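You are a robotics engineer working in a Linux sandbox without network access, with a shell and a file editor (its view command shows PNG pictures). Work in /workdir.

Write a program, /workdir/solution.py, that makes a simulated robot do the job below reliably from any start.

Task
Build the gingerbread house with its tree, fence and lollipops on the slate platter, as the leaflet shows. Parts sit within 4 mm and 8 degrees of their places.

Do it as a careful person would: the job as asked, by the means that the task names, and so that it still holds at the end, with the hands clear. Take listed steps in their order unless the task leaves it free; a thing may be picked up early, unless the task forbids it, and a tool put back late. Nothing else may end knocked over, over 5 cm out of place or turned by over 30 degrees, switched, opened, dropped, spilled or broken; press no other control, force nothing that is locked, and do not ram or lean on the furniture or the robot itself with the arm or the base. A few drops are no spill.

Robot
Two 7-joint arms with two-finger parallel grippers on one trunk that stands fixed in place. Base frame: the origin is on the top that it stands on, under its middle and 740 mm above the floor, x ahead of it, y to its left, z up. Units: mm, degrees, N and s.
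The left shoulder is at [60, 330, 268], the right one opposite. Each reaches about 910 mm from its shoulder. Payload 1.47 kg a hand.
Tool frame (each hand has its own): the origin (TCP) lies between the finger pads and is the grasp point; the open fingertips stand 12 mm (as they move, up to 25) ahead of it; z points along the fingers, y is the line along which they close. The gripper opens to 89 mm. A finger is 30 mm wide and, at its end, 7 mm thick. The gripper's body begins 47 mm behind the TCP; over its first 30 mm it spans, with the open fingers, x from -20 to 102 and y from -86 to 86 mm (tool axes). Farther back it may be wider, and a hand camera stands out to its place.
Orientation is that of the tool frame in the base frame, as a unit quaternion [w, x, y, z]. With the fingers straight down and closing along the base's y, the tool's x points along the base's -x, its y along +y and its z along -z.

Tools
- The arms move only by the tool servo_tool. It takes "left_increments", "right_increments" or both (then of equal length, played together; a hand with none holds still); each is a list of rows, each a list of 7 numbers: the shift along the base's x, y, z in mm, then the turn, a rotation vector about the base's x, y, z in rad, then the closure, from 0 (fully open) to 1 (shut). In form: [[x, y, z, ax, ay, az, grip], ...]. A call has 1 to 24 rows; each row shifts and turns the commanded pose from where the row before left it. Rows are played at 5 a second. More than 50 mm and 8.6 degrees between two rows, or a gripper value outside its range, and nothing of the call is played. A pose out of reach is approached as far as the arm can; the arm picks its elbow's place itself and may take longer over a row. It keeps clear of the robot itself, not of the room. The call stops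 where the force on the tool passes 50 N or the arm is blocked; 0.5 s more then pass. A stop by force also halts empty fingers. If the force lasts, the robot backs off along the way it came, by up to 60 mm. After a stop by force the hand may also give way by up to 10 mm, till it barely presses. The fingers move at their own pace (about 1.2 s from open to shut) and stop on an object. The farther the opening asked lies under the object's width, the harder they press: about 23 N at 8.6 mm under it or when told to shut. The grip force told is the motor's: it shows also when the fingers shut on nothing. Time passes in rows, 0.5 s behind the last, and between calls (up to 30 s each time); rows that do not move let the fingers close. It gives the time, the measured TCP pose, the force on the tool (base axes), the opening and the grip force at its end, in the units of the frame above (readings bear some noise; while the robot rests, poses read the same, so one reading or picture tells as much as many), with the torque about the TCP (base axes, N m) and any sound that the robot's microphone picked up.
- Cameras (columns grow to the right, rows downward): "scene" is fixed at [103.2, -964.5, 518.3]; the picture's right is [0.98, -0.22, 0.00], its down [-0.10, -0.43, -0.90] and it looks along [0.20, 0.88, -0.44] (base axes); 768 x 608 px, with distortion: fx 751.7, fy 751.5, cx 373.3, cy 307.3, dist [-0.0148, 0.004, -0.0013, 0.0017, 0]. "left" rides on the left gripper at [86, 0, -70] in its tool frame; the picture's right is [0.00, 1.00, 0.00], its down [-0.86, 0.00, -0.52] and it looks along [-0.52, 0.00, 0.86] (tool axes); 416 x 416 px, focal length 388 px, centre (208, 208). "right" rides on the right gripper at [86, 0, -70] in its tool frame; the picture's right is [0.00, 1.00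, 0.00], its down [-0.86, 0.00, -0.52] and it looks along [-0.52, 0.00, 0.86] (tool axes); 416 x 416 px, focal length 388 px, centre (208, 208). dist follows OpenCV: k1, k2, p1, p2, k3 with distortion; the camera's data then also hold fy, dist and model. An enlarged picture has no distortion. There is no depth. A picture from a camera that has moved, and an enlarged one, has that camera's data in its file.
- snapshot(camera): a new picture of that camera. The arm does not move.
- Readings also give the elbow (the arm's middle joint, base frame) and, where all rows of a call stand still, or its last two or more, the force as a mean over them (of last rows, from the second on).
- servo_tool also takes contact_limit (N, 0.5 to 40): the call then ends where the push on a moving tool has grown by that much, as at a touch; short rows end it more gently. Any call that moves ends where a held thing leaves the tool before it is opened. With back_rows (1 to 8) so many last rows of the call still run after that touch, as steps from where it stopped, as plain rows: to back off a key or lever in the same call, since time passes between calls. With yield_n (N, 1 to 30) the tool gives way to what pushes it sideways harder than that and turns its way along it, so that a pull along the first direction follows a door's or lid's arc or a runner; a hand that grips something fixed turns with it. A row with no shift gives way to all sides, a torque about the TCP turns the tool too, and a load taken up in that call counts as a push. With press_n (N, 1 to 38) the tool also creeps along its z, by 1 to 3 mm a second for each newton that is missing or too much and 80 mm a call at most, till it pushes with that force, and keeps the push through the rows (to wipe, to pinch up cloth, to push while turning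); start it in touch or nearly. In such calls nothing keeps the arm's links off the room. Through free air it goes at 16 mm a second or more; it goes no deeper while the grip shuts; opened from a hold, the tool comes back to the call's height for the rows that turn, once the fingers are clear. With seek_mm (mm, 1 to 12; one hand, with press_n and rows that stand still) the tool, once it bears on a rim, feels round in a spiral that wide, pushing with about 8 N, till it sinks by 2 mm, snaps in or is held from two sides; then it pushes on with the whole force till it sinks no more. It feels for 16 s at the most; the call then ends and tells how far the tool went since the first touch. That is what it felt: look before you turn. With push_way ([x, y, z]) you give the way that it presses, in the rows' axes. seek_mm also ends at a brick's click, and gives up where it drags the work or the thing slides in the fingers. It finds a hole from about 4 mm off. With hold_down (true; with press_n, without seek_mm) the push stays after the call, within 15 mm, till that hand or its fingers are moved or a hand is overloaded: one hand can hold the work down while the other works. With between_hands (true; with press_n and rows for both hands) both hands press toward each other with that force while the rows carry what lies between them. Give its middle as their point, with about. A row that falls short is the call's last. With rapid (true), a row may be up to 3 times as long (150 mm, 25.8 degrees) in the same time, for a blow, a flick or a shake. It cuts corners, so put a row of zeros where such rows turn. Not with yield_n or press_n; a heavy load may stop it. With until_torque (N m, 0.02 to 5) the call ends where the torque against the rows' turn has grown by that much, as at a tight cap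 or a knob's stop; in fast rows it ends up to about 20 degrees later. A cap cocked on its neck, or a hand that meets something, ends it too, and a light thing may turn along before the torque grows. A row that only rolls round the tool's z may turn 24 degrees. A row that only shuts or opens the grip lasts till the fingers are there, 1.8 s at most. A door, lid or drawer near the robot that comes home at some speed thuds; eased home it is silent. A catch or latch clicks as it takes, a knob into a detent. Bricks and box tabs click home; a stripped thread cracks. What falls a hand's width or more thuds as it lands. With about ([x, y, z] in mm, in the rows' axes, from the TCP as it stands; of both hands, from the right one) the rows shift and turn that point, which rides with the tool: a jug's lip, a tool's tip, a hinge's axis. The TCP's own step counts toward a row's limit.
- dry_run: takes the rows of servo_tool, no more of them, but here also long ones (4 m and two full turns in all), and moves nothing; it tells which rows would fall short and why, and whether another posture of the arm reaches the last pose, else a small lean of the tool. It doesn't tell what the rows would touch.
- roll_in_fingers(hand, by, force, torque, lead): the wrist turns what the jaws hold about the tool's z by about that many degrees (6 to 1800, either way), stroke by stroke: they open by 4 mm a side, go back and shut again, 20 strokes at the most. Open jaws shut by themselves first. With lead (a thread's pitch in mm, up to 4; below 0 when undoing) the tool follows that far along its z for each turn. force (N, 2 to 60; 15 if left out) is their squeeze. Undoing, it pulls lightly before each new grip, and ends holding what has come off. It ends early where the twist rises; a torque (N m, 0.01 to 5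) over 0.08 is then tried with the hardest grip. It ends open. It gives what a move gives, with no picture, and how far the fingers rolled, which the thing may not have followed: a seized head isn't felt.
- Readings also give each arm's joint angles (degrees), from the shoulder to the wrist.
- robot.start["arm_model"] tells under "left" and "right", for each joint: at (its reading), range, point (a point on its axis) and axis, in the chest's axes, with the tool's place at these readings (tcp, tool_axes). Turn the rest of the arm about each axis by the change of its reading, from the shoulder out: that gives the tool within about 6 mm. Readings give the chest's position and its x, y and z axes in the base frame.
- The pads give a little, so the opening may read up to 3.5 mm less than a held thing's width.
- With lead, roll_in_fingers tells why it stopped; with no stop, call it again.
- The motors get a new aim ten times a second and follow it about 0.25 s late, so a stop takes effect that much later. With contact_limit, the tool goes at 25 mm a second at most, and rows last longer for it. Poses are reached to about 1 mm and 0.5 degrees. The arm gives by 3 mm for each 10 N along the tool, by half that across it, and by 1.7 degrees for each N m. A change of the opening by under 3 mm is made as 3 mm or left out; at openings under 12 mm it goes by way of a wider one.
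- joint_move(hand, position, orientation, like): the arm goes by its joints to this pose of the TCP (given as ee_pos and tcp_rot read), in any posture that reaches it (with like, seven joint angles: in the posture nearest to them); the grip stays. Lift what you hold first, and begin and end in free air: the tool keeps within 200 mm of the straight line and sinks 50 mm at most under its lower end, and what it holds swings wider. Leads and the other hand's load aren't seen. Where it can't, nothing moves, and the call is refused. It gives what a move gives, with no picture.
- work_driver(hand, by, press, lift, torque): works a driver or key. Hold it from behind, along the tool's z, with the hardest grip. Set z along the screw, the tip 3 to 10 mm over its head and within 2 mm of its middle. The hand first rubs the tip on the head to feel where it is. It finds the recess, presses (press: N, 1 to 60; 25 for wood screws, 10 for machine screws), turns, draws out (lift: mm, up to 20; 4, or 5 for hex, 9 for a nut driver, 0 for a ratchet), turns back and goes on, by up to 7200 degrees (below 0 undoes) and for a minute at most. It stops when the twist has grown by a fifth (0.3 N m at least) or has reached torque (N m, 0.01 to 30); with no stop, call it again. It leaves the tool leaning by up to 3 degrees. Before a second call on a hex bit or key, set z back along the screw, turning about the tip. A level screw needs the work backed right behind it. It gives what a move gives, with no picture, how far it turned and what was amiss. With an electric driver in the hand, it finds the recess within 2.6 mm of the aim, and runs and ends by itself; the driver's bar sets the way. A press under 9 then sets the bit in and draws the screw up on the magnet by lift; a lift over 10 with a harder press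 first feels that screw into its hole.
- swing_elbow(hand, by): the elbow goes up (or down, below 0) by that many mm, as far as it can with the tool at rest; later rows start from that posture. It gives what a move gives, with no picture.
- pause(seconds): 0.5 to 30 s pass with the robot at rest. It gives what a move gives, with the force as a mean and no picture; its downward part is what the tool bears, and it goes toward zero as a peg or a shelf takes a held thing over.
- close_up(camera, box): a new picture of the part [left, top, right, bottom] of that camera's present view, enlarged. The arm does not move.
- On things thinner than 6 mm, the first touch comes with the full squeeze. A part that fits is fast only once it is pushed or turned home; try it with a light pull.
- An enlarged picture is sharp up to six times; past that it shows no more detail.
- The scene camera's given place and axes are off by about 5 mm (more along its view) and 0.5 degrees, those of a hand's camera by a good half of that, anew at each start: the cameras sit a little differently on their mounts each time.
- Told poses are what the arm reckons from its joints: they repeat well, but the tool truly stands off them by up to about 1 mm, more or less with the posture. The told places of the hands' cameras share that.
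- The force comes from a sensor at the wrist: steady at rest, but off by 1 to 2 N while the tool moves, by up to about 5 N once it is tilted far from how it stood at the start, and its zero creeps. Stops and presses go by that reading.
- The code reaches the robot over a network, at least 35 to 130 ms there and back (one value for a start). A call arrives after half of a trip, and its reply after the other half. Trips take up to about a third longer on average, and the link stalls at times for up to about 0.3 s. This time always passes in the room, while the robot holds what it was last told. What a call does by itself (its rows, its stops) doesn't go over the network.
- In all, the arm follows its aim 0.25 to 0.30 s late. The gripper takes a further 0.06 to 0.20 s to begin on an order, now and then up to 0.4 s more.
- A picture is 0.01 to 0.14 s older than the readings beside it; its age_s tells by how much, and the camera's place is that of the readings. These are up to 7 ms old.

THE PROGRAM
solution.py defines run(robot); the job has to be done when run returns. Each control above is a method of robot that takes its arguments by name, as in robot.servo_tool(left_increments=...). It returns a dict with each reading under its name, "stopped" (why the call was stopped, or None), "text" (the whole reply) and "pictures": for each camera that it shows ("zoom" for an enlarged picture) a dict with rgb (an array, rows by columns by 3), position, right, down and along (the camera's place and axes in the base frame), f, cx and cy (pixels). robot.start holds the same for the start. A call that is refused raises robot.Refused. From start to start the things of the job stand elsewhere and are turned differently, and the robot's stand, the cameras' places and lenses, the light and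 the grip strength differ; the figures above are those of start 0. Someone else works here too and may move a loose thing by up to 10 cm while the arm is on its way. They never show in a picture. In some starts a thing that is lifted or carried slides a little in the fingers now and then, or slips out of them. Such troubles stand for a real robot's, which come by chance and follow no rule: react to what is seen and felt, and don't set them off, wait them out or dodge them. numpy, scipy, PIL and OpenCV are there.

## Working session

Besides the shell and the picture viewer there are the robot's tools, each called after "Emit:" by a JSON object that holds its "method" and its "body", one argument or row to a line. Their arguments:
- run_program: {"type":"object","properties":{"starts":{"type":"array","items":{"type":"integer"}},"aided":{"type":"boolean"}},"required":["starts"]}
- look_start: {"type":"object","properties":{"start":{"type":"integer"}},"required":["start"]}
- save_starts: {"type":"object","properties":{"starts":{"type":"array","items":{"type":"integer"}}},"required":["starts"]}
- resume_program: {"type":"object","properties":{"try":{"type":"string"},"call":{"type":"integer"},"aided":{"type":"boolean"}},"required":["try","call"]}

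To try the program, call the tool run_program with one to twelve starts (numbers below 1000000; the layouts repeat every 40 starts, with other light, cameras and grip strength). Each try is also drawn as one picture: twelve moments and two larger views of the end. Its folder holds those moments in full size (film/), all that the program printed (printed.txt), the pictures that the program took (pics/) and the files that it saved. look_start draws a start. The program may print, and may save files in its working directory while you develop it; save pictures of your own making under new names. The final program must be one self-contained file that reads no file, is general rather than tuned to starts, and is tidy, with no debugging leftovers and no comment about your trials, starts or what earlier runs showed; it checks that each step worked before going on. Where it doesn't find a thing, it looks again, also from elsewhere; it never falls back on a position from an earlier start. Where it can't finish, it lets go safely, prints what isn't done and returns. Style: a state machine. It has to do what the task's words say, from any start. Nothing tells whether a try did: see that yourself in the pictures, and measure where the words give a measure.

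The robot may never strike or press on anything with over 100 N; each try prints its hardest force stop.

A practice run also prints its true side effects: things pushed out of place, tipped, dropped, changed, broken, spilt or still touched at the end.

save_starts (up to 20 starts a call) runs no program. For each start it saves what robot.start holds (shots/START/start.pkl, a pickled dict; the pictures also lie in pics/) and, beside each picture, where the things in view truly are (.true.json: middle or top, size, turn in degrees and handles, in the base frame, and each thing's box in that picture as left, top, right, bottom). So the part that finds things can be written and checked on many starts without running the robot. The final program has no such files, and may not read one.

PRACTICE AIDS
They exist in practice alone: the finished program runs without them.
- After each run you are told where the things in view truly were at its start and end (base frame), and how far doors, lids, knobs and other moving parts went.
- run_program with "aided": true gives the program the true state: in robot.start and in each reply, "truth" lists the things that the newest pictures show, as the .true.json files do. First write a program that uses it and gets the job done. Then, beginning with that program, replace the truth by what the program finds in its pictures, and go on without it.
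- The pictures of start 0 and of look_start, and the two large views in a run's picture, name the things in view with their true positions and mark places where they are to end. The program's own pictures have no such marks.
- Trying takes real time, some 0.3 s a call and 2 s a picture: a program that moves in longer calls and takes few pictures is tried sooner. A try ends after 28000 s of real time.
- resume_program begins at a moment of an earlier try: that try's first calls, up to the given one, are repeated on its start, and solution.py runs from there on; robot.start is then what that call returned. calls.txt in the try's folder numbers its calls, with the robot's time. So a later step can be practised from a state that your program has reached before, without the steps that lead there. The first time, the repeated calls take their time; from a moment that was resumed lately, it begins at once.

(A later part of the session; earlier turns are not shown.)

```bash
cd /workdir; ls; ls dev dev/src dev/x; wc -l dev/src/*; ls runs | tail -20
```

```text
__pycache__
dev
pics
runs
shots
solution.py
start0
dev:
base.py
build.py
col.py
e1.py
e2.py
e3.py
e4.py
ed.py
f0.txt
f1.txt
feas.py
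feas2.py
feas3.py
feas4.py
g1.png
g11.png
g26.png
g5.png
geo.py
grid.py
lay.py
lay.txt
leaf.png
lib.py
m1.png
m2.png
mk.sh
mont.py
ortho.py
rect.py
showlog.py
src
src_bak1
src_bak2
stems.pkl
t1.py
t10.py
t11.py
t12.py
t13.py
t14.py
t15.py
t2.py
t3.py
t4.py
t5.py
t6.py
t7.py
t8.py
t9.py
vf.py
x

dev/src:
01_geom.py
02_parts.py
03_arm.py
04_scene.py
05_rig.py
06_view.py
07_fit.py
08_find.py
09_plan.py
10_stock.py
11_machine.py

dev/x:
aided.py
common.py
dev.py
exp1.py
exp10.py
exp11.py
exp2.py
exp3.py
exp4.py
exp5.py
exp6.py
exp7.py
exp8.py
exp9.py
survey.py
truth.py
viz.py
   100 dev/src/01_geom.py
   248 dev/src/02_parts.py
   206 dev/src/03_arm.py
   169 dev/src/04_scene.py
   121 dev/src/05_rig.py
    90 dev/src/06_view.py
   245 dev/src/07_fit.py
   249 dev/src/08_find.py
   265 dev/src/09_plan.py
   211 dev/src/10_stock.py
   356 dev/src/11_machine.py
  2260 total
019_start4
020_start10
021_start10
022_start0
023_start0
024_start0
025_start1
025_start10
025_start2
025_start4
026_start4
027_start4
028_start4
029_start4
030_start4
031_start4
032_start16
032_start2
032_start22
032_start29
```

```bash
cd /workdir; cat dev/src/11_machine*
```

```text
# ----------------------------------------------------------------------------- the state machine

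BITE = 1.9          # the fingers are asked for this much less than a part's width: a gentle grip
RIM_OFFSET = 2.2    # how far off its hole's axis a lollipop's ball is when the stem just leans on the rim
MAX_SETBACKS = 10   # in one step


class Builder:
    """Each state is a method that returns the next state, or None at the end. A Trouble leads to recover."""

    def __init__(self, robot):
        self.rig = Rig(robot)
        self.table = Table(self.rig)
        self.step = self.plan = self.suspect = None
        self.watching, self.regrips = False, 0
        self.setbacks = collections.Counter()

    def run(self):
        state = self.survey
        while state is not None:
            try:
                state = state()
            except Trouble as trouble:
                print(f"{self.step.name if self.step else 'looking'}: {trouble}")
                self.setbacks[self.step] += 1
                state = self.recover if self.setbacks[self.step] < MAX_SETBACKS + 4 else self.finish

    # ------------------------------------------------------------------------- states

    def survey(self):
        """Finds the platter, the racks and the loose parts."""
        table = self.table
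        views = table.overview(self.setbacks[None])
        if not table.of("platter") and not table.seek(views, [platter_pattern()]):
            raise Trouble("the platter is not in sight")
        if table.unseen and table.seek(views, [leaflet_pattern()]):
            table.unseen = []
        if not all(arm.calibrated for arm in self.rig.arms.values()):
            table.calibrate(views)
        for kind in PACKING:
            if not table.of(kind) and not table.seek_rack(views, kind):
                raise Trouble(f"the {kind} is not in sight")
        table.seek_lying(views)
        if table.missing():
            table.hunt(1)
        for arm in self.rig.arms.values():
            arm.floor = TALLEST_CLUTTER + 20
        return self.choose

    def choose(self):
        """Plans the first step that isn't done."""
        holder = self.rig.holder
        if not self.undone():
            return self.inspect
        self.step, self.plan = self.step if holder else self.undone()[0], None
        if self.setbacks[self.step] < MAX_SETBACKS:
            self.plan = self.plan_step()
        elif not holder:
            return self.finish
        if self.plan is None and holder:
            self.plan = plan_rest(self.rig, holder, self.table.free_spots(), self.table.obstacles())
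        if self.plan is None:
            raise Trouble("no part is in sight and in reach")
        return self.carry if holder else self.approach

    def approach(self):
        """Brings the hand over the part and makes sure of where that is."""
        rig, table, arm, part = self.rig, self.table, self.plan.arm, self.plan.part
        rig.park(rig.other(arm), table.obstacles())
        rig.jaws(arm, self.plan.grasp.opening)
        rig.travel(arm, self.plan.pick_posture, table.obstacles())
        seen = Thing(part.kind, part.pose)
        doubt = Doubt((3, 3, 0.4), (1, 1, 3))
        if Fit([table.picture(arm)], {seen: doubt}, [t for t in table.things if t is not part]).match[seen] < 0.4:
            raise Trouble("the part is not where it was")
        part.pose = seen.pose
        return self.pick

    def pick(self):
        self.close_on(self.plan)
        self.plan.arm.hold(self.plan.part)
        return self.carry

    def carry(self):
        rig, arm, things = self.rig, self.plan.arm, self.table.obstacles()
        self.lift(arm)
        rig.park(rig.other(arm), things)
        rig.travel(arm, self.plan.place_posture, things)
        self.watching, self.regrips = False, 0
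        if self.plan.then:
            return self.hand_over
        return self.align if self.plan.landing.ghost.base else self.set_down

    def hand_over(self):
        """The other hand takes the part, by a grasp with which it can be placed."""
        rig, table, part, giver, then = self.rig, self.table, self.plan.part, self.plan.arm, self.plan.then
        rig.jaws(then.arm, then.grasp.opening)
        rig.travel(then.arm, then.pick_posture, table.obstacles())
        if not fit_held([table.picture(giver), table.picture(then.arm)], giver, {}, table.things):
            raise Trouble("the part is not seen as expected")
        giver.hold(part)
        if hands_gap(present_grasp(giver), then.grasp)[0] < 4:
            raise Trouble("the part has turned, so that the hands would meet")
        self.close_on(then)
        giver.held = None
        then.arm.hold(part)
        self.plan = then
        self.let_go(giver)
        return self.carry

    def set_down(self):
        """Lays the part on the table, to take it anew."""
        arm, landing = self.plan.arm, self.plan.landing
        self.rig.move(arm, [landing.above(landing.height + 8) @ inverse(arm.grip)], 8)
        self.rig.glide(arm, [landing.above(-1) @ inverse(arm.grip)], 1.5, contact_limit=4)
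        self.let_go(arm)
        self.setbacks[self.step] += 1
        return self.choose

    def align(self):
        """Brings the part right over its place."""
        arm, part, landing = self.plan.arm, self.plan.part, self.plan.landing
        for attempt in range(5):
            self.measure(trust=3 * min(attempt, 1))
            distance, angle = gap(part.pose, landing.above(landing.height))
            if distance < 1.5 and angle < 1.5:
                return self.insert
            self.rig.move(arm, [landing.above(landing.height) @ inverse(arm.grip)], 6)
        raise Trouble("the part does not line up with its place")

    def insert(self):
        """Lets the part down till it touches; a lollipop only till its stem is well in the hole."""
        arm, part, landing = self.plan.arm, self.plan.part, self.plan.landing
        lollipop = part.kind == "lollipop"
        tools = [landing.above(height) @ inverse(arm.grip) for height in (landing.height - 3, 1.5 if lollipop else -3)]
        self.rig.glide(arm, tools, 1.3, contact_limit=4)
        self.measure(trust=10)
        part.pose = moved(part.pose, -max(dot(part.middle - landing.ghost.middle, landing.way), 0) * landing.way)
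        distance, angle = misfit(part, landing.ghost.pose)
        if distance > (5 if lollipop else 3) or angle > (11 if lollipop else 6):
            raise Trouble("the part did not go home")
        return self.prop if lollipop else self.release

    def prop(self):
        """Rests a lollipop's stem against the rim of its hole: let go upright, it would topple and skid askew."""
        arm, part, goal = self.plan.arm, self.plan.part, self.plan.landing.ghost.pose
        side = unit(arm.tool[:3, 1] * (X + Y))
        side *= -1 if dot(side, (part.pose - goal)[:3, 3]) > 0 else 1
        for offset in (0.7 * side + 0.3 * Z, RIM_OFFSET * side - 0.2 * Z):
            for _ in range(4):
                way = (moved(goal, offset) - part.pose)[:3, 3]
                if dot(way, side) < 0.4 and np.linalg.norm(np.cross(way, side)) < 0.9:
                    break
                self.rig.glide(arm, [moved(arm.tool, way)], 0.7)
        self.plan.grasp = Grasp(inverse(frame(arm.tool[:3, :3].T @ goal[:3, :3], arm.grip[:3, 3])), 2 * BALL_RADIUS, 0, 10)
        part.pose = goal
        return self.release

    def regrip(self):
        """Takes a lollipop that has skidded askew by its ball again, where it stands."""
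        arm, part = self.plan.arm, self.plan.part
        part.pose = frame(self.plan.landing.ghost.pose[:3, :3], part.pose[:3, 3])
        self.rig.jaws(arm, self.plan.grasp.opening)
        self.close_on(self.plan)
        centred = dot(inverse(self.plan.grasp.tool)[:3, 3] - apply(inverse(arm.tool), part.pose[:3, 3]), Y)
        part.pose = moved(part.pose, centred * arm.tool[:3, 1])
        arm.hold(part)
        self.regrips += 1
        return self.prop

    def release(self):
        self.plan.part.ride(self.table.platter)
        self.let_go(self.plan.arm)
        return self.check

    def check(self):
        """Makes sure that the part sits in its place; from more sides, where it seems not to."""
        table, arm, part = self.table, self.plan.arm, self.plan.part
        views = [table.picture(arm), table.picture(self.rig.other(arm), part.middle, 95)]
        for azimuth in (-60, 60, None):
            fit = table.refit(views, part, {table.platter: NUDGED})
            if fit.match[part] > GOOD_MATCH and in_place(part, self.goal(self.step)):
                part.step, self.plan = self.step, None
                for each in self.rig.arms.values():
                    each.shunned = []
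                return self.choose
            askew = part.kind == "lollipop" and fit.match[part] > GOOD_MATCH and misfit(part, self.goal(self.step))[0] < 8
            if askew and len(views) == 2 and self.regrips < 5:
                return self.regrip
            if azimuth is not None:
                views += table.look(part.middle, 260, azimuth, 45)
        raise Trouble("the part does not sit right")

    def recover(self):
        """Gets the hands clear after a trouble."""
        rig, table, holder = self.rig, self.table, self.rig.holder
        if self.plan:
            self.suspect = self.plan.part.middle
            self.plan.arm.shunned.append(self.plan.arm.joints)
        self.plan = None
        lost = holder.held if holder and holder.squeeze < SLACK_GRIP else None
        if lost:
            holder.held = None
        for arm in rig.arms.values():
            if arm.held is None and self.room(arm) < TRAVEL_MARGIN - 5:
                self.let_go(arm)
        if lost:
            table.things.remove(lost)
            rig.glide(holder, [moved(holder.tool, max(170 - holder.tool[2, 3], 0) * Z)], 12)
        elif holder:
            self.lift(holder)
        if self.step is None:
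            return self.survey if self.setbacks[None] < MAX_SETBACKS else self.finish
        return self.search

    def search(self):
        """Looks again round the spot of the trouble, then all over the table for what is missing."""
        table = self.table
        for arm in self.rig.arms.values():
            if arm.held is None:
                self.rig.park(arm, table.obstacles())
        if self.suspect is not None:
            table.take_stock(self.suspect)
        if table.missing() and not self.rig.holder:
            table.hunt(self.setbacks[self.step] - 1)
        self.review()
        return self.choose

    def inspect(self):
        """Looks over the finished work."""
        self.suspect = self.table.platter.middle
        self.table.take_stock(self.suspect, 300)
        self.review()
        if self.undone():
            self.step = self.undone()[0]
            raise Trouble("the part is no longer in its place")
        return self.finish

    def finish(self):
        """Puts down what is still held, takes the hands away and reports."""
        for arm in self.rig.arms.values():
            try:
                if arm.held is not None:
                    self.rig.glide(arm, [moved(arm.tool, -arm.tool[2, 3] * Z)], 4, contact_limit=3)
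                    self.let_go(arm)
                self.rig.park(arm, self.table.obstacles())
            except Trouble as trouble:
                print(f"leaving: {trouble}")
        print(f"Not done: {', '.join(step.name for step in self.undone())}." if self.undone() else "The house is built.")
        return None

    # ------------------------------------------------------------------------- what the states share

    def goal(self, step):
        return self.table.platter.pose @ step.pose

    def undone(self):
        return [step for step in STEPS if all(thing.step is not step for thing in self.table.things)]

    def review(self):
        """Notes which parts are in their places, by where they were last seen."""
        for part in self.table.parts():
            part.step = next((s for s in STEPS if s.kind == part.kind and in_place(part, self.goal(s))), None)
            if part.step:
                part.ride(self.table.platter)

    def plan_step(self):
        """A Transfer for the step: straight to the place, else by the other hand or by a spot on the table."""
        rig, table, step, things = self.rig, self.table, self.step, self.table.obstacles()
        landings = [Landing(step.kind, self.goal(step) @ likeness, step.height, table.platter)
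                    for likeness in likenesses(step.kind)]
        if rig.holder:
            parts, usual, loose = [rig.holder.held], *[lambda _: [present_grasp(rig.holder)]] * 2
        else:
            parts = [part for part in table.of(step.kind) if part.step is None and not covered(part, things)]
            parts = [part for part in parts if misfit(part, self.goal(step))[0] < 25] or parts
            usual, loose = grasps, loose_grasps
        planners = [lambda part: plan_transfer(rig, part, usual(part), landings, things)]
        if "biscuit" in MODELS[step.kind].edges:
            if step.kind != "roof" and not rig.holder:
                planners.append(lambda part: plan_transfer(rig, part, face_grasps(part), landings, things))
            planners.append(lambda part: plan_handover(rig, part, loose(part), landings, things))
        if step.kind == "candy stick":
            planners.append(lambda part: plan_transfer(rig, part, loose(part), landings, things))
        if step.kind in ("roof", "candy stick", "lollipop"):
            planners.append(lambda part: plan_relay(rig, part, usual(part) + loose(part), table.free_spots(), landings, things))
        for planner in planners:
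            plans = list(filter(None, map(planner, parts)))
            if plans:
                return min(plans, key=lambda plan: plan.cost)
        return None

    def room(self, arm, height=0):
        """The gap between the things and a hand with its load, were it raised by a height."""
        things = [thing for thing in self.table.things if thing is not arm.held]
        return room_gap(place_spheres(moved(arm.tool, height * Z), arm.load()), things).min()

    def lift(self, arm):
        """Raises a held part till it is clear of everything."""
        height = next((h for h in range(0, 130, 10) if self.room(arm, h) >= TRAVEL_MARGIN), 30)
        if height:
            self.rig.move(arm, [moved(arm.tool, height * Z)], 12)

    def close_on(self, plan):
        """Moves the open fingers round the part and shuts them gently."""
        rig, arm, tool = self.rig, plan.arm, plan.part.pose @ plan.grasp.tool
        rig.move(arm, [tool @ shift(z=15 - APPROACH)])
        rig.glide(arm, [tool], 4, contact_limit=5)
        if gap(arm.tool, tool)[0] > 3:
            raise Trouble("the fingers did not get to the part")
        for bite in (BITE, BITE + 3):
            rig.jaws(arm, plan.grasp.width - bite)
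            if arm.squeeze > 1.5 * SLACK_GRIP:
                return
        raise Trouble("the fingers closed on nothing")

    def let_go(self, arm):
        """Opens the fingers a little and draws them straight back."""
        arm.held = None
        self.rig.jaws(arm, max(arm.opening + 8, 14))
        self.rig.move(arm, [arm.tool @ shift(z=-APPROACH)], 12)

    def watch(self, avoid):
        """Takes the free hand's camera to where it sees the part and its place, not from the avoided eyes' side."""
        table, arm, part, landing = self.table, self.plan.arm, self.plan.part, self.plan.landing
        target = (part.middle + landing.ghost.middle) / 2
        traced = part.model.spheres()[:, :3]
        beads = apply(table.platter.pose, table.platter.model.spheres()[::2, :3]) + 4 * Z
        points = np.vstack([apply(part.pose, traced), apply(landing.above(4), traced[::2]),
                            beads[np.linalg.norm(beads - target, axis=1) < 100]])
        options = []
        for azimuth, elevation, distance in itertools.product(range(-180, 180, 20), (20, 30, 45, 60), (240, 320)):
            cost = 2 * (1 - abs(dot(heading(azimuth), arm.tool[:3, 1]))) + abs(elevation - 30) / 40 + distance / 400
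            cost += sum(5 * ramp(angle_between(heading(azimuth), (target - eye) * (X + Y)), 60, 20) for eye in avoid)
            options.append((cost, aiming(target, distance, azimuth, elevation)))
        sweep = landing.ghost.middle - part.middle
        self.watching = table.visit([self.rig.other(arm)], points, options, sweep) is not None

    def measure(self, trust=0.0):
        """Learns from both hands' cameras how the part sits in the fingers and where its place is."""
        table, arm, part = self.table, self.plan.arm, self.plan.part
        target = (part.middle + self.plan.landing.ghost.middle) / 2
        views, believed, platter = [table.picture(arm)], part.pose, table.platter.pose
        for _ in range(3):
            if not self.watching or len(views) > 1:
                self.watch([view.pose[:3, 3] for view in views[1:]])
            if self.watching:
                views.append(table.picture(self.rig.other(arm), target, 70 if part.kind == "lollipop" else 95))
            if fit_held(views, arm, {table.platter: NUDGED}, table.things, trust):
                return arm.hold(part)
            part.pose, table.platter.pose = believed, platter
        raise Trouble("the part or the platter is not seen as expected")


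def run(robot):
    Builder(robot).run()
```

```bash
cd /workdir; cat dev/src/09_plan.py dev/src/10_stock.py
```

```text
# ----------------------------------------------------------------------------- grasps

APPROACH = 70.0
STANDOFF = 15.0


class Grasp:
    """A pose of the shut tool in a part's frame, and the part's width between the fingers."""

    def __init__(self, tool, width, cost=0.0, clearance=12.0):
        self.tool, self.width, self.cost = tool, width, cost
        self.opening = min(width + clearance, FULL_OPENING)


def pinch(tips, width):
    """The tool pose whose fingertips' middle has the given pose."""
    return tips @ shift(z=-tip_reach(width))


def grasps(thing):
    """The usual ways to take a part so that it can be put in its place."""
    if thing.kind == "roof":
        return [Grasp(pinch(turn(Y, a) @ shift(y=4.5 + abs(lean) / 3.9) @ turn(X, 90) @ turn(Y, lean), 16), 16,
                      0.1 * (a % 90 > 0) + abs(lean) / 8, 16)
                for a in range(0, 360, 30) for lean in (0, -12, 12, -22, 22)]
    if thing.kind == "candy stick":
        return [Grasp(pinch(turn(Y, 90) @ shift(z=3.0 - abs(lean) / 8) @ turn(Y, lean) @ turn(X, roll) @ flip, 12), 12,
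                      abs(lean) / 12 + abs(roll) / 8)
                for lean in (0, -20, 20) for roll in (0, -10, 10) for flip in FLIPS]
    if thing.kind == "lollipop":
        found = []
        sides = likenesses(thing.kind)[::3] if thing.pose[2, 2] > 0.5 else [np.eye(4)]
        for side, lean, flip in itertools.product(sides, (0, 22, 30, 38, 46), FLIPS):
            tips = side @ turn(Y, 100 + lean) @ shift(lean / 4.6, 0, 6.0 - lean / 30)
            found.append(Grasp(pinch(tips @ flip, 19), 2 * BALL_RADIUS, (lean / 46) ** 2, 15))
        return found
    return face_grasps(thing, [0], [0], (22, 17, 14))


def face_grasps(thing, leans=range(-45, 46, 15), offsets=range(-42, 43, 14), depths=(22, 16)):
    """Grasps by a biscuit's faces, from above it or leaning in its plane, beside its middle by the offsets."""
    body, found = thing.model.filling("biscuit", 1500), []
    area = np.prod((thing.model.high - thing.model.low)[::2]) / len(body)
    for lean, offset, depth in itertools.product(leans, offsets, depths):
        way = shift(z=thing.model.high[2] / 2) @ turn(Y, 180 + lean) @ shift(offset)
        across, _, along = apply(inverse(way), body).T
        along = along[np.abs(across) < 15]
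        if len(along) and (along < along.min() + depth).sum() * area > 140:
            cost = (22 - depth) / 12 + abs(lean) / 30 + abs(offset) / 25
            found += [Grasp(pinch(way @ shift(z=along.min() + depth) @ flip, 6), 6, cost) for flip in FLIPS]
    return found


def edge_grasps(thing):
    """Grasps by opposite edges of a biscuit, from the face that is up."""
    corners = np.insert(thing.model.solids[0].outline, 1, 0, axis=1)
    rim = np.vstack([[a, *along_line(a, b, 1.0)] for a, b in zip(corners, np.roll(corners, -1, axis=0))])
    middle, found = thing.model.filling("biscuit", 500).mean(0) * Z, []
    for angle, offset in itertools.product(range(0, 360, 18), range(-60, 61, 6)):
        way = shift(*middle) @ turn(Y, angle) @ turn(X, np.copysign(90, thing.pose[2, 1])) @ shift(offset)
        across, along, _ = apply(inverse(way), rim).T
        between, beside = np.abs(across) < 14.5, np.abs(across) < 17.5
        if between.sum() < 20:
            continue
        low, high = along[between].min(), along[between].max()
        touches = [across[between & (np.abs(along - end) < 0.4)] for end in (low, high)]
        first, last = max(map(min, touches)), min(map(max, touches))
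        steepness = max(low - along[beside].min(), along[beside].max() - high)
        if 20 < high - low < 78 and last - first > -3 and steepness < 1.4:
            lever = max(first + offset, -last - offset, 0)
            for depth in (6.0, 2.2, 1.0):
                tips = way @ shift(0, (low + high) / 2, depth)
                cost = lever / 15 + ramp(last - first, 12, 0) + ramp(depth, 3, 1)
                found.append(Grasp(pinch(tips, high - low), high - low, cost, 10))
    return found


def loose_grasps(thing):
    """The ways to take a part that is only to be handed over or laid down elsewhere."""
    found = []
    if "biscuit" in thing.model.edges:
        return edge_grasps(thing) + face_grasps(thing, range(0, 360, 30), depths=[16])
    if thing.kind == "lollipop":
        leans = [(0, 0), (0, 9), (15, 3.3), (15, 9), (30, 6.5), (30, 9.5), (42, 9.5), (55, 9.5)]
        for azimuth, (lean, offset), side, roll in itertools.product(range(0, 360, 15), leans, (-1, 1), (0, -12, 12)):
            tips = shift(*thing.pose[:3, 3]) @ turn(Z, azimuth) @ turn(Y, 180 + side * lean) @ turn(X, roll) \
                @ shift(side * offset, 0, 6.0 - lean / 30 - abs(roll) / 7)
            cost = abs(dot(tips[:3, 1], thing.pose[:3, 2])) + offset / 10 + abs(roll) / 8
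            found.append(Grasp(inverse(thing.pose) @ pinch(tips, 19), 2 * BALL_RADIUS, cost, 10))
        return found
    if thing.kind == "candy stick":
        for end, lean, roll, flip in itertools.product((-56, 56), (0, -25, 25), (0, -22, 22, -34, 34), FLIPS):
            tips = turn(Y, 90) @ shift(x=end * 47 / 56) @ turn(X, roll) @ turn(Y, lean) @ shift(end * 9 / 56, 0, 3.0) @ flip
            found.append(Grasp(pinch(tips, 12), 12, 2 + abs(lean) / 20 + abs(roll) / 20, 8))
    return grasps(thing) + found


def likenesses(kind):
    """The turns that leave a part as it is."""
    if kind == "roof":
        return [np.eye(4), turn(Y, 180)]
    if kind == "candy stick":
        return [turn(Z, roll) @ turn(X, flip) for roll in (0, -25, 25) for flip in (0, 180)]
    return [turn(Z, a) for a in range(0, 360, 20 if kind == "lollipop" else 180)]


def misfit(thing, goal):
    """By how many mm and degrees a part is off a goal."""
    if thing.kind == "lollipop":
        return gap(thing.pose, goal)[0], angle_between(thing.pose[:3, 2], goal[:3, 2])
    distance = np.linalg.norm(thing.middle - Thing(thing.kind, goal).middle)
    if thing.kind == "candy stick":
        return distance, min(angle_between(thing.pose[:3, 2], s * goal[:3, 2]) for s in (-1, 1))
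    return distance, min(gap(thing.pose, goal @ likeness)[1] for likeness in likenesses(thing.kind))


def in_place(part, goal):
    """A lollipop's ball tells its lean better than the thin stem does."""
    distance, angle = misfit(part, goal)
    return distance < 3.3 and angle < (12 if part.kind == "lollipop" else 7)


# ----------------------------------------------------------------------------- plans

MEETING_SPOTS = list(itertools.product((250, 330, 410), (-240, -120, 0, 120), (140, 190)))


class Landing:
    """A pose on a base (or on the table) to which a part is let down from a height."""

    def __init__(self, kind, pose, height, base=None, cost=0.0):
        self.ghost, self.height, self.cost = Thing(kind, pose, base), height, cost

    @property
    def way(self):
        return -self.ghost.pose[:3, 1] if self.ghost.kind == "roof" and self.ghost.base else -Z

    def above(self, height):
        return moved(self.ghost.pose, -height * self.way)


class Transfer:
    """One arm's plan to take a part and let it down at a landing, or to hold it up for the next Transfer."""

    def __init__(self, cost, arm, part, grasp, landing, pick_posture, place_posture, then=None):
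        self.cost, self.arm, self.part, self.grasp, self.landing = cost, arm, part, grasp, landing
        self.pick_posture, self.place_posture, self.then = pick_posture, place_posture, then


def lean_cost(tool):
    lean = angle_between(tool[:3, 2], -Z)
    return (lean / 50) ** 2 if lean < 70 else np.inf


def plan_pick(rig, arm, part, grasp, things):
    """The cost of taking a part and the posture to begin at, or None."""
    if rig.holder and rig.holder.held is part:
        return (0.0, None) if arm.held is part else None
    tool = part.pose @ grasp.tool
    return plan_reach(arm, [tool @ shift(z=-APPROACH), tool], grasp.opening, things, rig.other_volume(arm, True))


def plan_place(rig, arm, grasp, landing, things):
    """The cost of letting a part down and the posture to begin at, or None."""
    tools = [landing.above(height) @ grasp.tool for height in (landing.height + STANDOFF, 0)]
    return plan_reach(arm, tools, grasp.width + 8, things, rig.other_volume(arm, True))


def plan_transfer(rig, part, options, landings, things):
    """The cheapest Transfer of a part, with one of the grasps, to one of the landings; or None."""
    rest = [t for t in things if t is not part]
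    best, limit = None, np.inf
    for grasp, arm in itertools.product(sorted(options, key=lambda g: g.cost), rig.arms.values()):
        costs = [grasp.cost + landing.cost + lean_cost(landing.ghost.pose @ grasp.tool) for landing in landings]
        pick = min(costs, default=np.inf) < limit and plan_pick(rig, arm, part, grasp, things)
        for landing, cost in zip(landings, costs):
            place = pick and cost + pick[0] < limit and plan_place(rig, arm, grasp, landing, rest)
            if place and cost + pick[0] + place[0] < limit:
                best = Transfer(cost + pick[0] + place[0], arm, part, grasp, landing, pick[1], place[1])
                limit = best.cost - 0.05
    return best


def plan_relay(rig, part, options, spots, landings, things):
    """The cheapest Transfer of a part to a spot on the table from which it can go to a landing; or None."""
    rest, stops = [t for t in things if t is not part], []
    for spot, degrees in itertools.product(spots, range(0, 360, 60)):
        pose = shift(*spot) @ turn(Z, degrees) @ lying(part.kind)
        ghost = Thing(part.kind, pose)
        onward = plan_transfer(rig, ghost, grasps(ghost), landings, rest + [ghost])
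        if onward:
            stops.append((onward.cost, pose))
    rolls = likenesses(part.kind) if part.kind == "candy stick" else [np.eye(4)]
    stops = [Landing(part.kind, pose @ roll, 12, cost=cost)
             for cost, pose in sorted(stops, key=lambda stop: stop[0])[:12] for roll in rolls]
    return plan_transfer(rig, part, options, stops, things)


def plan_rest(rig, arm, spots, things):
    """The cheapest Transfer that puts what a hand holds on the table, just as it hangs; or None."""
    hanging = POINTING_DOWN @ arm.grip
    part, hand = place_spheres(hanging, arm.held.model.spheres()), place_spheres(POINTING_DOWN, hand_spheres(arm.opening))
    low = min(lowest(part), lowest(hand) - 1)
    stops = [Landing(arm.held.kind, shift(*spot, -low) @ turn(Z, degrees) @ hanging, 12)
             for spot, degrees in itertools.product(spots, range(0, 360, 60))]
    return plan_transfer(rig, arm.held, [present_grasp(arm)], stops, things)


def present_grasp(arm):
    return Grasp(inverse(arm.grip), arm.opening + 0.4)


def hands_gap(given, taken):
    """The least gap between two hands at a part while one comes and the other goes, and while either is away."""
    giver, taker = (np.array([place_spheres(grasp.tool @ shift(z=-back), hand_spheres(grasp.opening))
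                              for back in (0, 15, 35, APPROACH)]) for grasp in (given, taken))
    gaps = np.array([sphere_gap(taker, giver[0]), sphere_gap(giver, taker[0])])
    return gaps.min(), gaps[:, -1].min()


def plan_meeting(rig, giver, part, given, taken, things):
    """The cheapest (cost, part's pose, giver's posture, taker's posture) for a hand-over in the air, or None."""
    taker, best = rig.other(giver), (np.inf,)
    upright = inverse(z_along(-given.tool[:3, 2] - taken.tool[:3, 2], (given.tool + taken.tool)[:3, 3] / 2))
    outward = bearing(giver.shoulder - taker.shoulder) - bearing(-(upright @ given.tool)[:3, 2])
    for spot, degrees in itertools.product(MEETING_SPOTS, (0, -35, 35)):
        pose = shift(*spot) @ turn(Z, outward + degrees) @ upright
        below = np.insert(apply(pose, part.model.spheres()[::4, :3])[:, :2], 2, 20, axis=1)
        cost = spot[2] / 100 + 2 * ramp(min(thing.distance(below).min() for thing in things), 60, 0)
        if cost > best[0] or room_gap(place_spheres(pose, part.model.spheres()), things).min() < 30:
            continue
        give, take = ([pose @ grasp.tool @ shift(z=-APPROACH), pose @ grasp.tool] for grasp in (given, taken))
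        offer = plan_reach(giver, give[::-1], given.opening, things, rig.other_volume(giver, True))
        fetch = offer and cost + offer[0] < best[0] \
            and plan_reach(taker, take, taken.opening, things, giver.volume(posture=offer[1]))
        if fetch and cost + offer[0] + fetch[0] < best[0]:
            best = cost + offer[0] + fetch[0], pose, offer[1], fetch[1]
    return best if len(best) > 1 else None


def plan_handover(rig, part, options, landings, things):
    """The cheapest Transfer of a biscuit, with one of the grasps, to the other hand and so to a landing; or None."""
    rest, pairs = [t for t in things if t is not part], []
    for giver in rig.arms.values():
        taker = rig.other(giver)
        picks = [(grasp, plan_pick(rig, giver, part, grasp, things)) for grasp in options]
        picks = sorted([(grasp.cost + pick[0], grasp, pick[1]) for grasp, pick in picks if pick], key=lambda p: p[0])
        for taken in (grasps(part) if part.kind == "roof" else face_grasps(part, depths=[20])) if picks else []:
            fitting = []
            for cost, given, posture in picks[:40]:
                near, apart = hands_gap(given, taken)
                if near > 8 and apart > 46:
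                    fitting.append((cost + 2 * ramp(near, 25, 8), given, posture))
            places = [(plan_place(rig, taker, taken, landing, rest), landing) for landing in landings if fitting]
            for (place, landing), (cost, given, posture) in itertools.product(places, fitting):
                if place:
                    onward = Transfer(taken.cost + place[0], taker, part, taken, landing, None, place[1])
                    pairs.append(Transfer(cost + onward.cost, giver, part, given, None, posture, None, onward))
    for plan in sorted(pairs, key=lambda pair: pair.cost)[:25]:
        meeting = plan_meeting(rig, plan.arm, part, plan.grasp, plan.then.grasp, rest)
        if meeting:
            _, pose, plan.place_posture, plan.then.pick_posture = meeting
            plan.landing = Landing(part.kind, pose, 0)
            return plan
    return None
# ----------------------------------------------------------------------------- keeping track

OVERVIEW = {"left": [(200, 110), (440, 90)], "right": [(200, -190), (440, -200), (440, -500), (210, -520)]}
NUDGED = Doubt((1.5, 1.5, 0.2), (0.1, 0.1, 0.5))


def spread_out(points, spacing):
    """The points, in their order, that lie no nearer than the spacing to an earlier kept one."""
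    kept = []
    for point in points:
        if all(np.linalg.norm(point - other) > spacing for other in kept):
            kept.append(point)
    return kept


def bare_spots(views):
    """The spots of a grid round which the views show nothing but the table."""
    spots = np.mgrid[150:560:20, -580:200:20].reshape(2, -1).T
    points = np.insert(spots, 2, 0, axis=1)[:, None] + [r * heading(a) for r in (15, 35, 55) for a in range(0, 360, 30)]
    bare = np.zeros(points.shape[:2], bool)
    for view in views:
        (light, *tints), framed = shades_at(view, points)
        plain = np.abs(np.moveaxis(tints, 0, -1) - view.table[1:]).max(-1) < 0.14
        bare |= framed & plain & (light > view.table[0] - 0.7)
    return spots[bare.mean(1) > 0.95]


class Table:
    """What is known to be on the table, and the looking that tells it."""

    def __init__(self, rig):
        self.rig = rig
        self.things = [Thing("trunk", np.eye(4))]
        self.things += [Thing("arm foot", shift(*arm.shoulder[:2])) for arm in rig.arms.values()]
        # Till the leaflet has been seen, the arms keep out of the far side's lower part.
        self.unseen = [Thing("leaflet", shift(420, y) @ turn(Y, LEAFLET_LEAN)) for y in (-100, -400)]
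        self.bare_spots = []

    def of(self, kind):
        return [thing for thing in self.things if thing.kind == kind]

    @property
    def platter(self):
        return self.of("platter")[0]

    def parts(self):
        """The known parts of the kit that no hand holds."""
        return [thing for thing in self.obstacles() if thing.kind in KIT]

    def obstacles(self):
        held = [arm.held for arm in self.rig.arms.values()]
        return [thing for thing in self.things if thing not in held] + self.unseen

    def missing(self):
        return KIT - collections.Counter(thing.kind for thing in self.things)

    def picture(self, arm, target=None, radius=None):
        """A view from where the arm stands; with a target, enlarged to a radius round it."""
        self.rig.rest()
        if radius is None:
            reply = self.rig.robot.snapshot(camera=arm.side)
        else:
            p = apply(inverse(arm.tool @ CAMERA_MOUNT), target)
            half = int(np.clip(FOCAL_LENGTH * radius / max(p[2], 1), 35, PICTURE_SIZE / 2))
            column, row = np.clip(PICTURE_SIZE / 2 + FOCAL_LENGTH * p[:2] / max(p[2], 1), half, PICTURE_SIZE - half)
            box = [int(column) - half, int(row) - half, int(column) + half, int(row) + half]
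            reply = self.rig.robot.close_up(camera=arm.side, box=box)
        return View(next(iter(reply["pictures"].values())), arm, self.rig.arms.values())

    def visit(self, arms, points, options, sweep=(0, 0, 0)):
        """Takes one of the arms to the best viewpoint among (cost, tool pose) options. Tells which, or None.

        Room is left for the other arm to move by sweep.
        """
        things = self.obstacles()
        for _ in range(2):
            plans = {}
            for arm in arms:
                other, others = self.rig.other(arm), self.rig.other_volume(arm)
                others = np.vstack([others, others + (*sweep, 0)]) if any(sweep) else others
                plans[arm] = plan_view(arm, points, options, things, others, other.volume(hand_spheres(other.opening)))
            arm = min(arms, key=lambda a: plans[a][0])
            if plans[arm][1] is None:
                break
            try:
                self.rig.travel(arm, plans[arm][1], things)
                return arm
            except NoWay:
                continue
        return None

    def look(self, target, distance, azimuth, elevation, arms=None):
        """A list of one view of a target, from about the given direction; empty where there is no way."""
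        arms = arms or [arm for arm in self.rig.arms.values() if arm.held is None]
        options = [(abs(a) / 50 + abs(e) / 30, aiming(target, distance, azimuth + a, min(elevation + e, 90)))
                   for a in range(-80, 81, 20) for e in (-12, 0, 12, 24)]
        arm = self.visit(arms, target[None] + 30 * Z, options)
        return [self.picture(arm)] if arm else []

    def look_round(self, spot, distance):
        """Views of a spot from above and from three sides."""
        views = self.look(spot, distance + 60, 0, 90)
        for azimuth in (-75, 75, 0):
            views += self.look(spot, distance, azimuth, 50)
        return views

    def overview(self, attempt):
        """Views of the whole table from above; each further attempt takes them from elsewhere."""
        views, offset = [], 50 * min(attempt, 1) * heading(140 * attempt)[:2]
        for side, spots in OVERVIEW.items():
            arm = self.rig.arms[side]
            self.rig.park(self.rig.other(arm), self.obstacles())
            for x, y in np.add(spots, offset):
                options = [(abs(a) / 20 + lean / 10, aiming((x, y, 0), 490, a, 90 - lean))
                           for a in (0, -20, 20) for lean in ((0, 5) if x < 300 else (5, 10))]
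                if self.visit([arm], np.array([[x, y, 200.0]]), options):
                    views.append(self.picture(arm))
            self.rig.park(arm, self.obstacles())
        self.bare_spots = bare_spots(views)
        return views

    def seek(self, views, patterns, region=TABLE):
        """Adds the things of the best fitting pattern to the known ones, and tells them."""
        found = find(views, patterns, self.things, region) or []
        self.things += found
        return found

    def calibrate(self, views):
        """Learns how the cameras sit on their mounts, from views of the platter from both sides."""
        centre = self.platter.middle
        for arm in self.rig.arms.values():
            views += self.look(centre, 290, -70, 65, [arm]) + self.look(centre, 290, 70, 65, [arm])
            self.rig.park(arm, self.obstacles())
        Fit(views, {self.platter: RESTING}, self.things, 8.0, calibrate=True)

    def seek_rack(self, views, kind):
        """Finds a rack with its biscuits, and makes sure of them from two more sides. Tells whether it did."""
        pattern = rack_pattern(kind, list(zip(PACKING[kind], CHANNELS)))
        found = self.seek(views, [pattern])
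        if found:
            centre = found[0].pose[:3, 3] + 30 * Z
            views += self.look(centre, 330, -35, 55) + self.look(centre, 330, 35, 55)
            self.things = [thing for thing in self.things if thing not in found]
            if not self.seek(views, [pattern], (centre[:2] - 25, centre[:2] + 25)):
                self.things += found
        return bool(found)

    def seek_lying(self, views):
        """Seeks the missing parts where they may lie level: on the table, the candy stick also on its rest."""
        for kind in list(self.missing().elements()):
            supports = (6, 0) if kind == "candy stick" else (0,)
            found = self.seek(views, [lying_pattern(kind, support) for support in supports])
            if found and kind == "candy stick" and found[0].pose[2, 3] > 9 and not self.of("stick rest"):
                pose = found[0].pose
                self.things.append(Thing("stick rest", shift(*pose[:2, 3]) @ turn(Z, bearing(pose[:3, 2]))))

    def free_spots(self):
        """A few spots near the platter where the table is bare, with much room round them."""
        centres = np.insert(self.bare_spots, 2, 30, axis=1)
        room = np.min([thing.distance(centres) for thing in self.obstacles()], axis=0)
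        merit = np.minimum(room, 110) - 0.1 * np.linalg.norm(centres - self.platter.middle, axis=1)
        return spread_out([self.bare_spots[i] for i in np.argsort(-merit) if room[i] > 55], 70)[:5]

    def refit(self, views, part, others={}):
        """Fits a part that is thought to be at rest where it was. Tells the Fit; a poor one changes nothing."""
        before = {thing: thing.pose for thing in (*others, part)}
        doubt, guesses = Doubt(1.5, 3), [part.pose]
        if part.kind == "lollipop" and part.base is self.platter:
            hole = part.pose @ shift(z=MOUND_HEIGHT / 2 - STEM_LENGTH)
            doubt = Doubt(0.4, 8, centre=hole[:3, 3], colours=["candy"])
            guesses += [hole @ turn(heading(a), 9) @ inverse(hole) @ part.pose for a in (0, 120, 240)]
        fit = best_fit(views, {**others, part: doubt}, self.things, part, guesses)
        if fit.match[part] < GOOD_MATCH or fit.seen[part] < 40:
            for thing, pose in before.items():
                thing.pose = pose
        return fit

    def refit_base(self, views, base):
        """Checks the platter or a rack against the views, and finds it anew if it has been moved."""
        before = base.pose
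        fit = Fit(views, {base: NUDGED}, self.things)
        if fit.match[base] < GOOD_MATCH or base is not self.platter:
            base.pose = before
        if fit.seen[base] > 150 and fit.match[base] < 0.35:
            rest = [thing for thing in self.things if base not in (thing, thing.base)]
            riders = [(thing.kind, thing.offset) for thing in self.things if thing.base is base]
            found = find(views, [platter_pattern() if base is self.platter else rack_pattern(base.kind, riders)], rest)
            base.pose = found[0].pose if found else before

    def take_stock(self, spot, distance=350):
        """Looks round a spot, checks the known things there and seeks the missing parts there."""
        views = self.look_round(np.append(spot[:2], 30), distance)
        for base in [self.platter, *(rack for kind in PACKING for rack in self.of(kind))]:
            self.refit_base(views, base)
        for part in sorted(self.parts(), key=lambda part: -part.middle[2]):
            fit = self.refit(views, part)
            if fit.seen[part] > 60 and fit.match[part] < 0.35 and not covered(part, self.things):
                self.things.remove(part)
        for kind in list(self.missing().elements()):
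            self.things += filter(None, [find_fallen(views, kind, self.things, (spot[:2] - 160, spot[:2] + 160))])

    def hunt(self, attempt):
        """Seeks the missing parts all over the table, with a closer look wherever their colour shows."""
        views = self.overview(attempt)
        self.seek_lying(views)
        for kind in self.missing():
            seeds = Stains(views, kind, self.things).seeds(TABLE, 20)
            nearest = np.argsort(np.linalg.norm(seeds - self.platter.middle, axis=1))
            for spot in spread_out(seeds[nearest], 120)[:5]:
                if kind in self.missing():
                    self.take_stock(spot)
```

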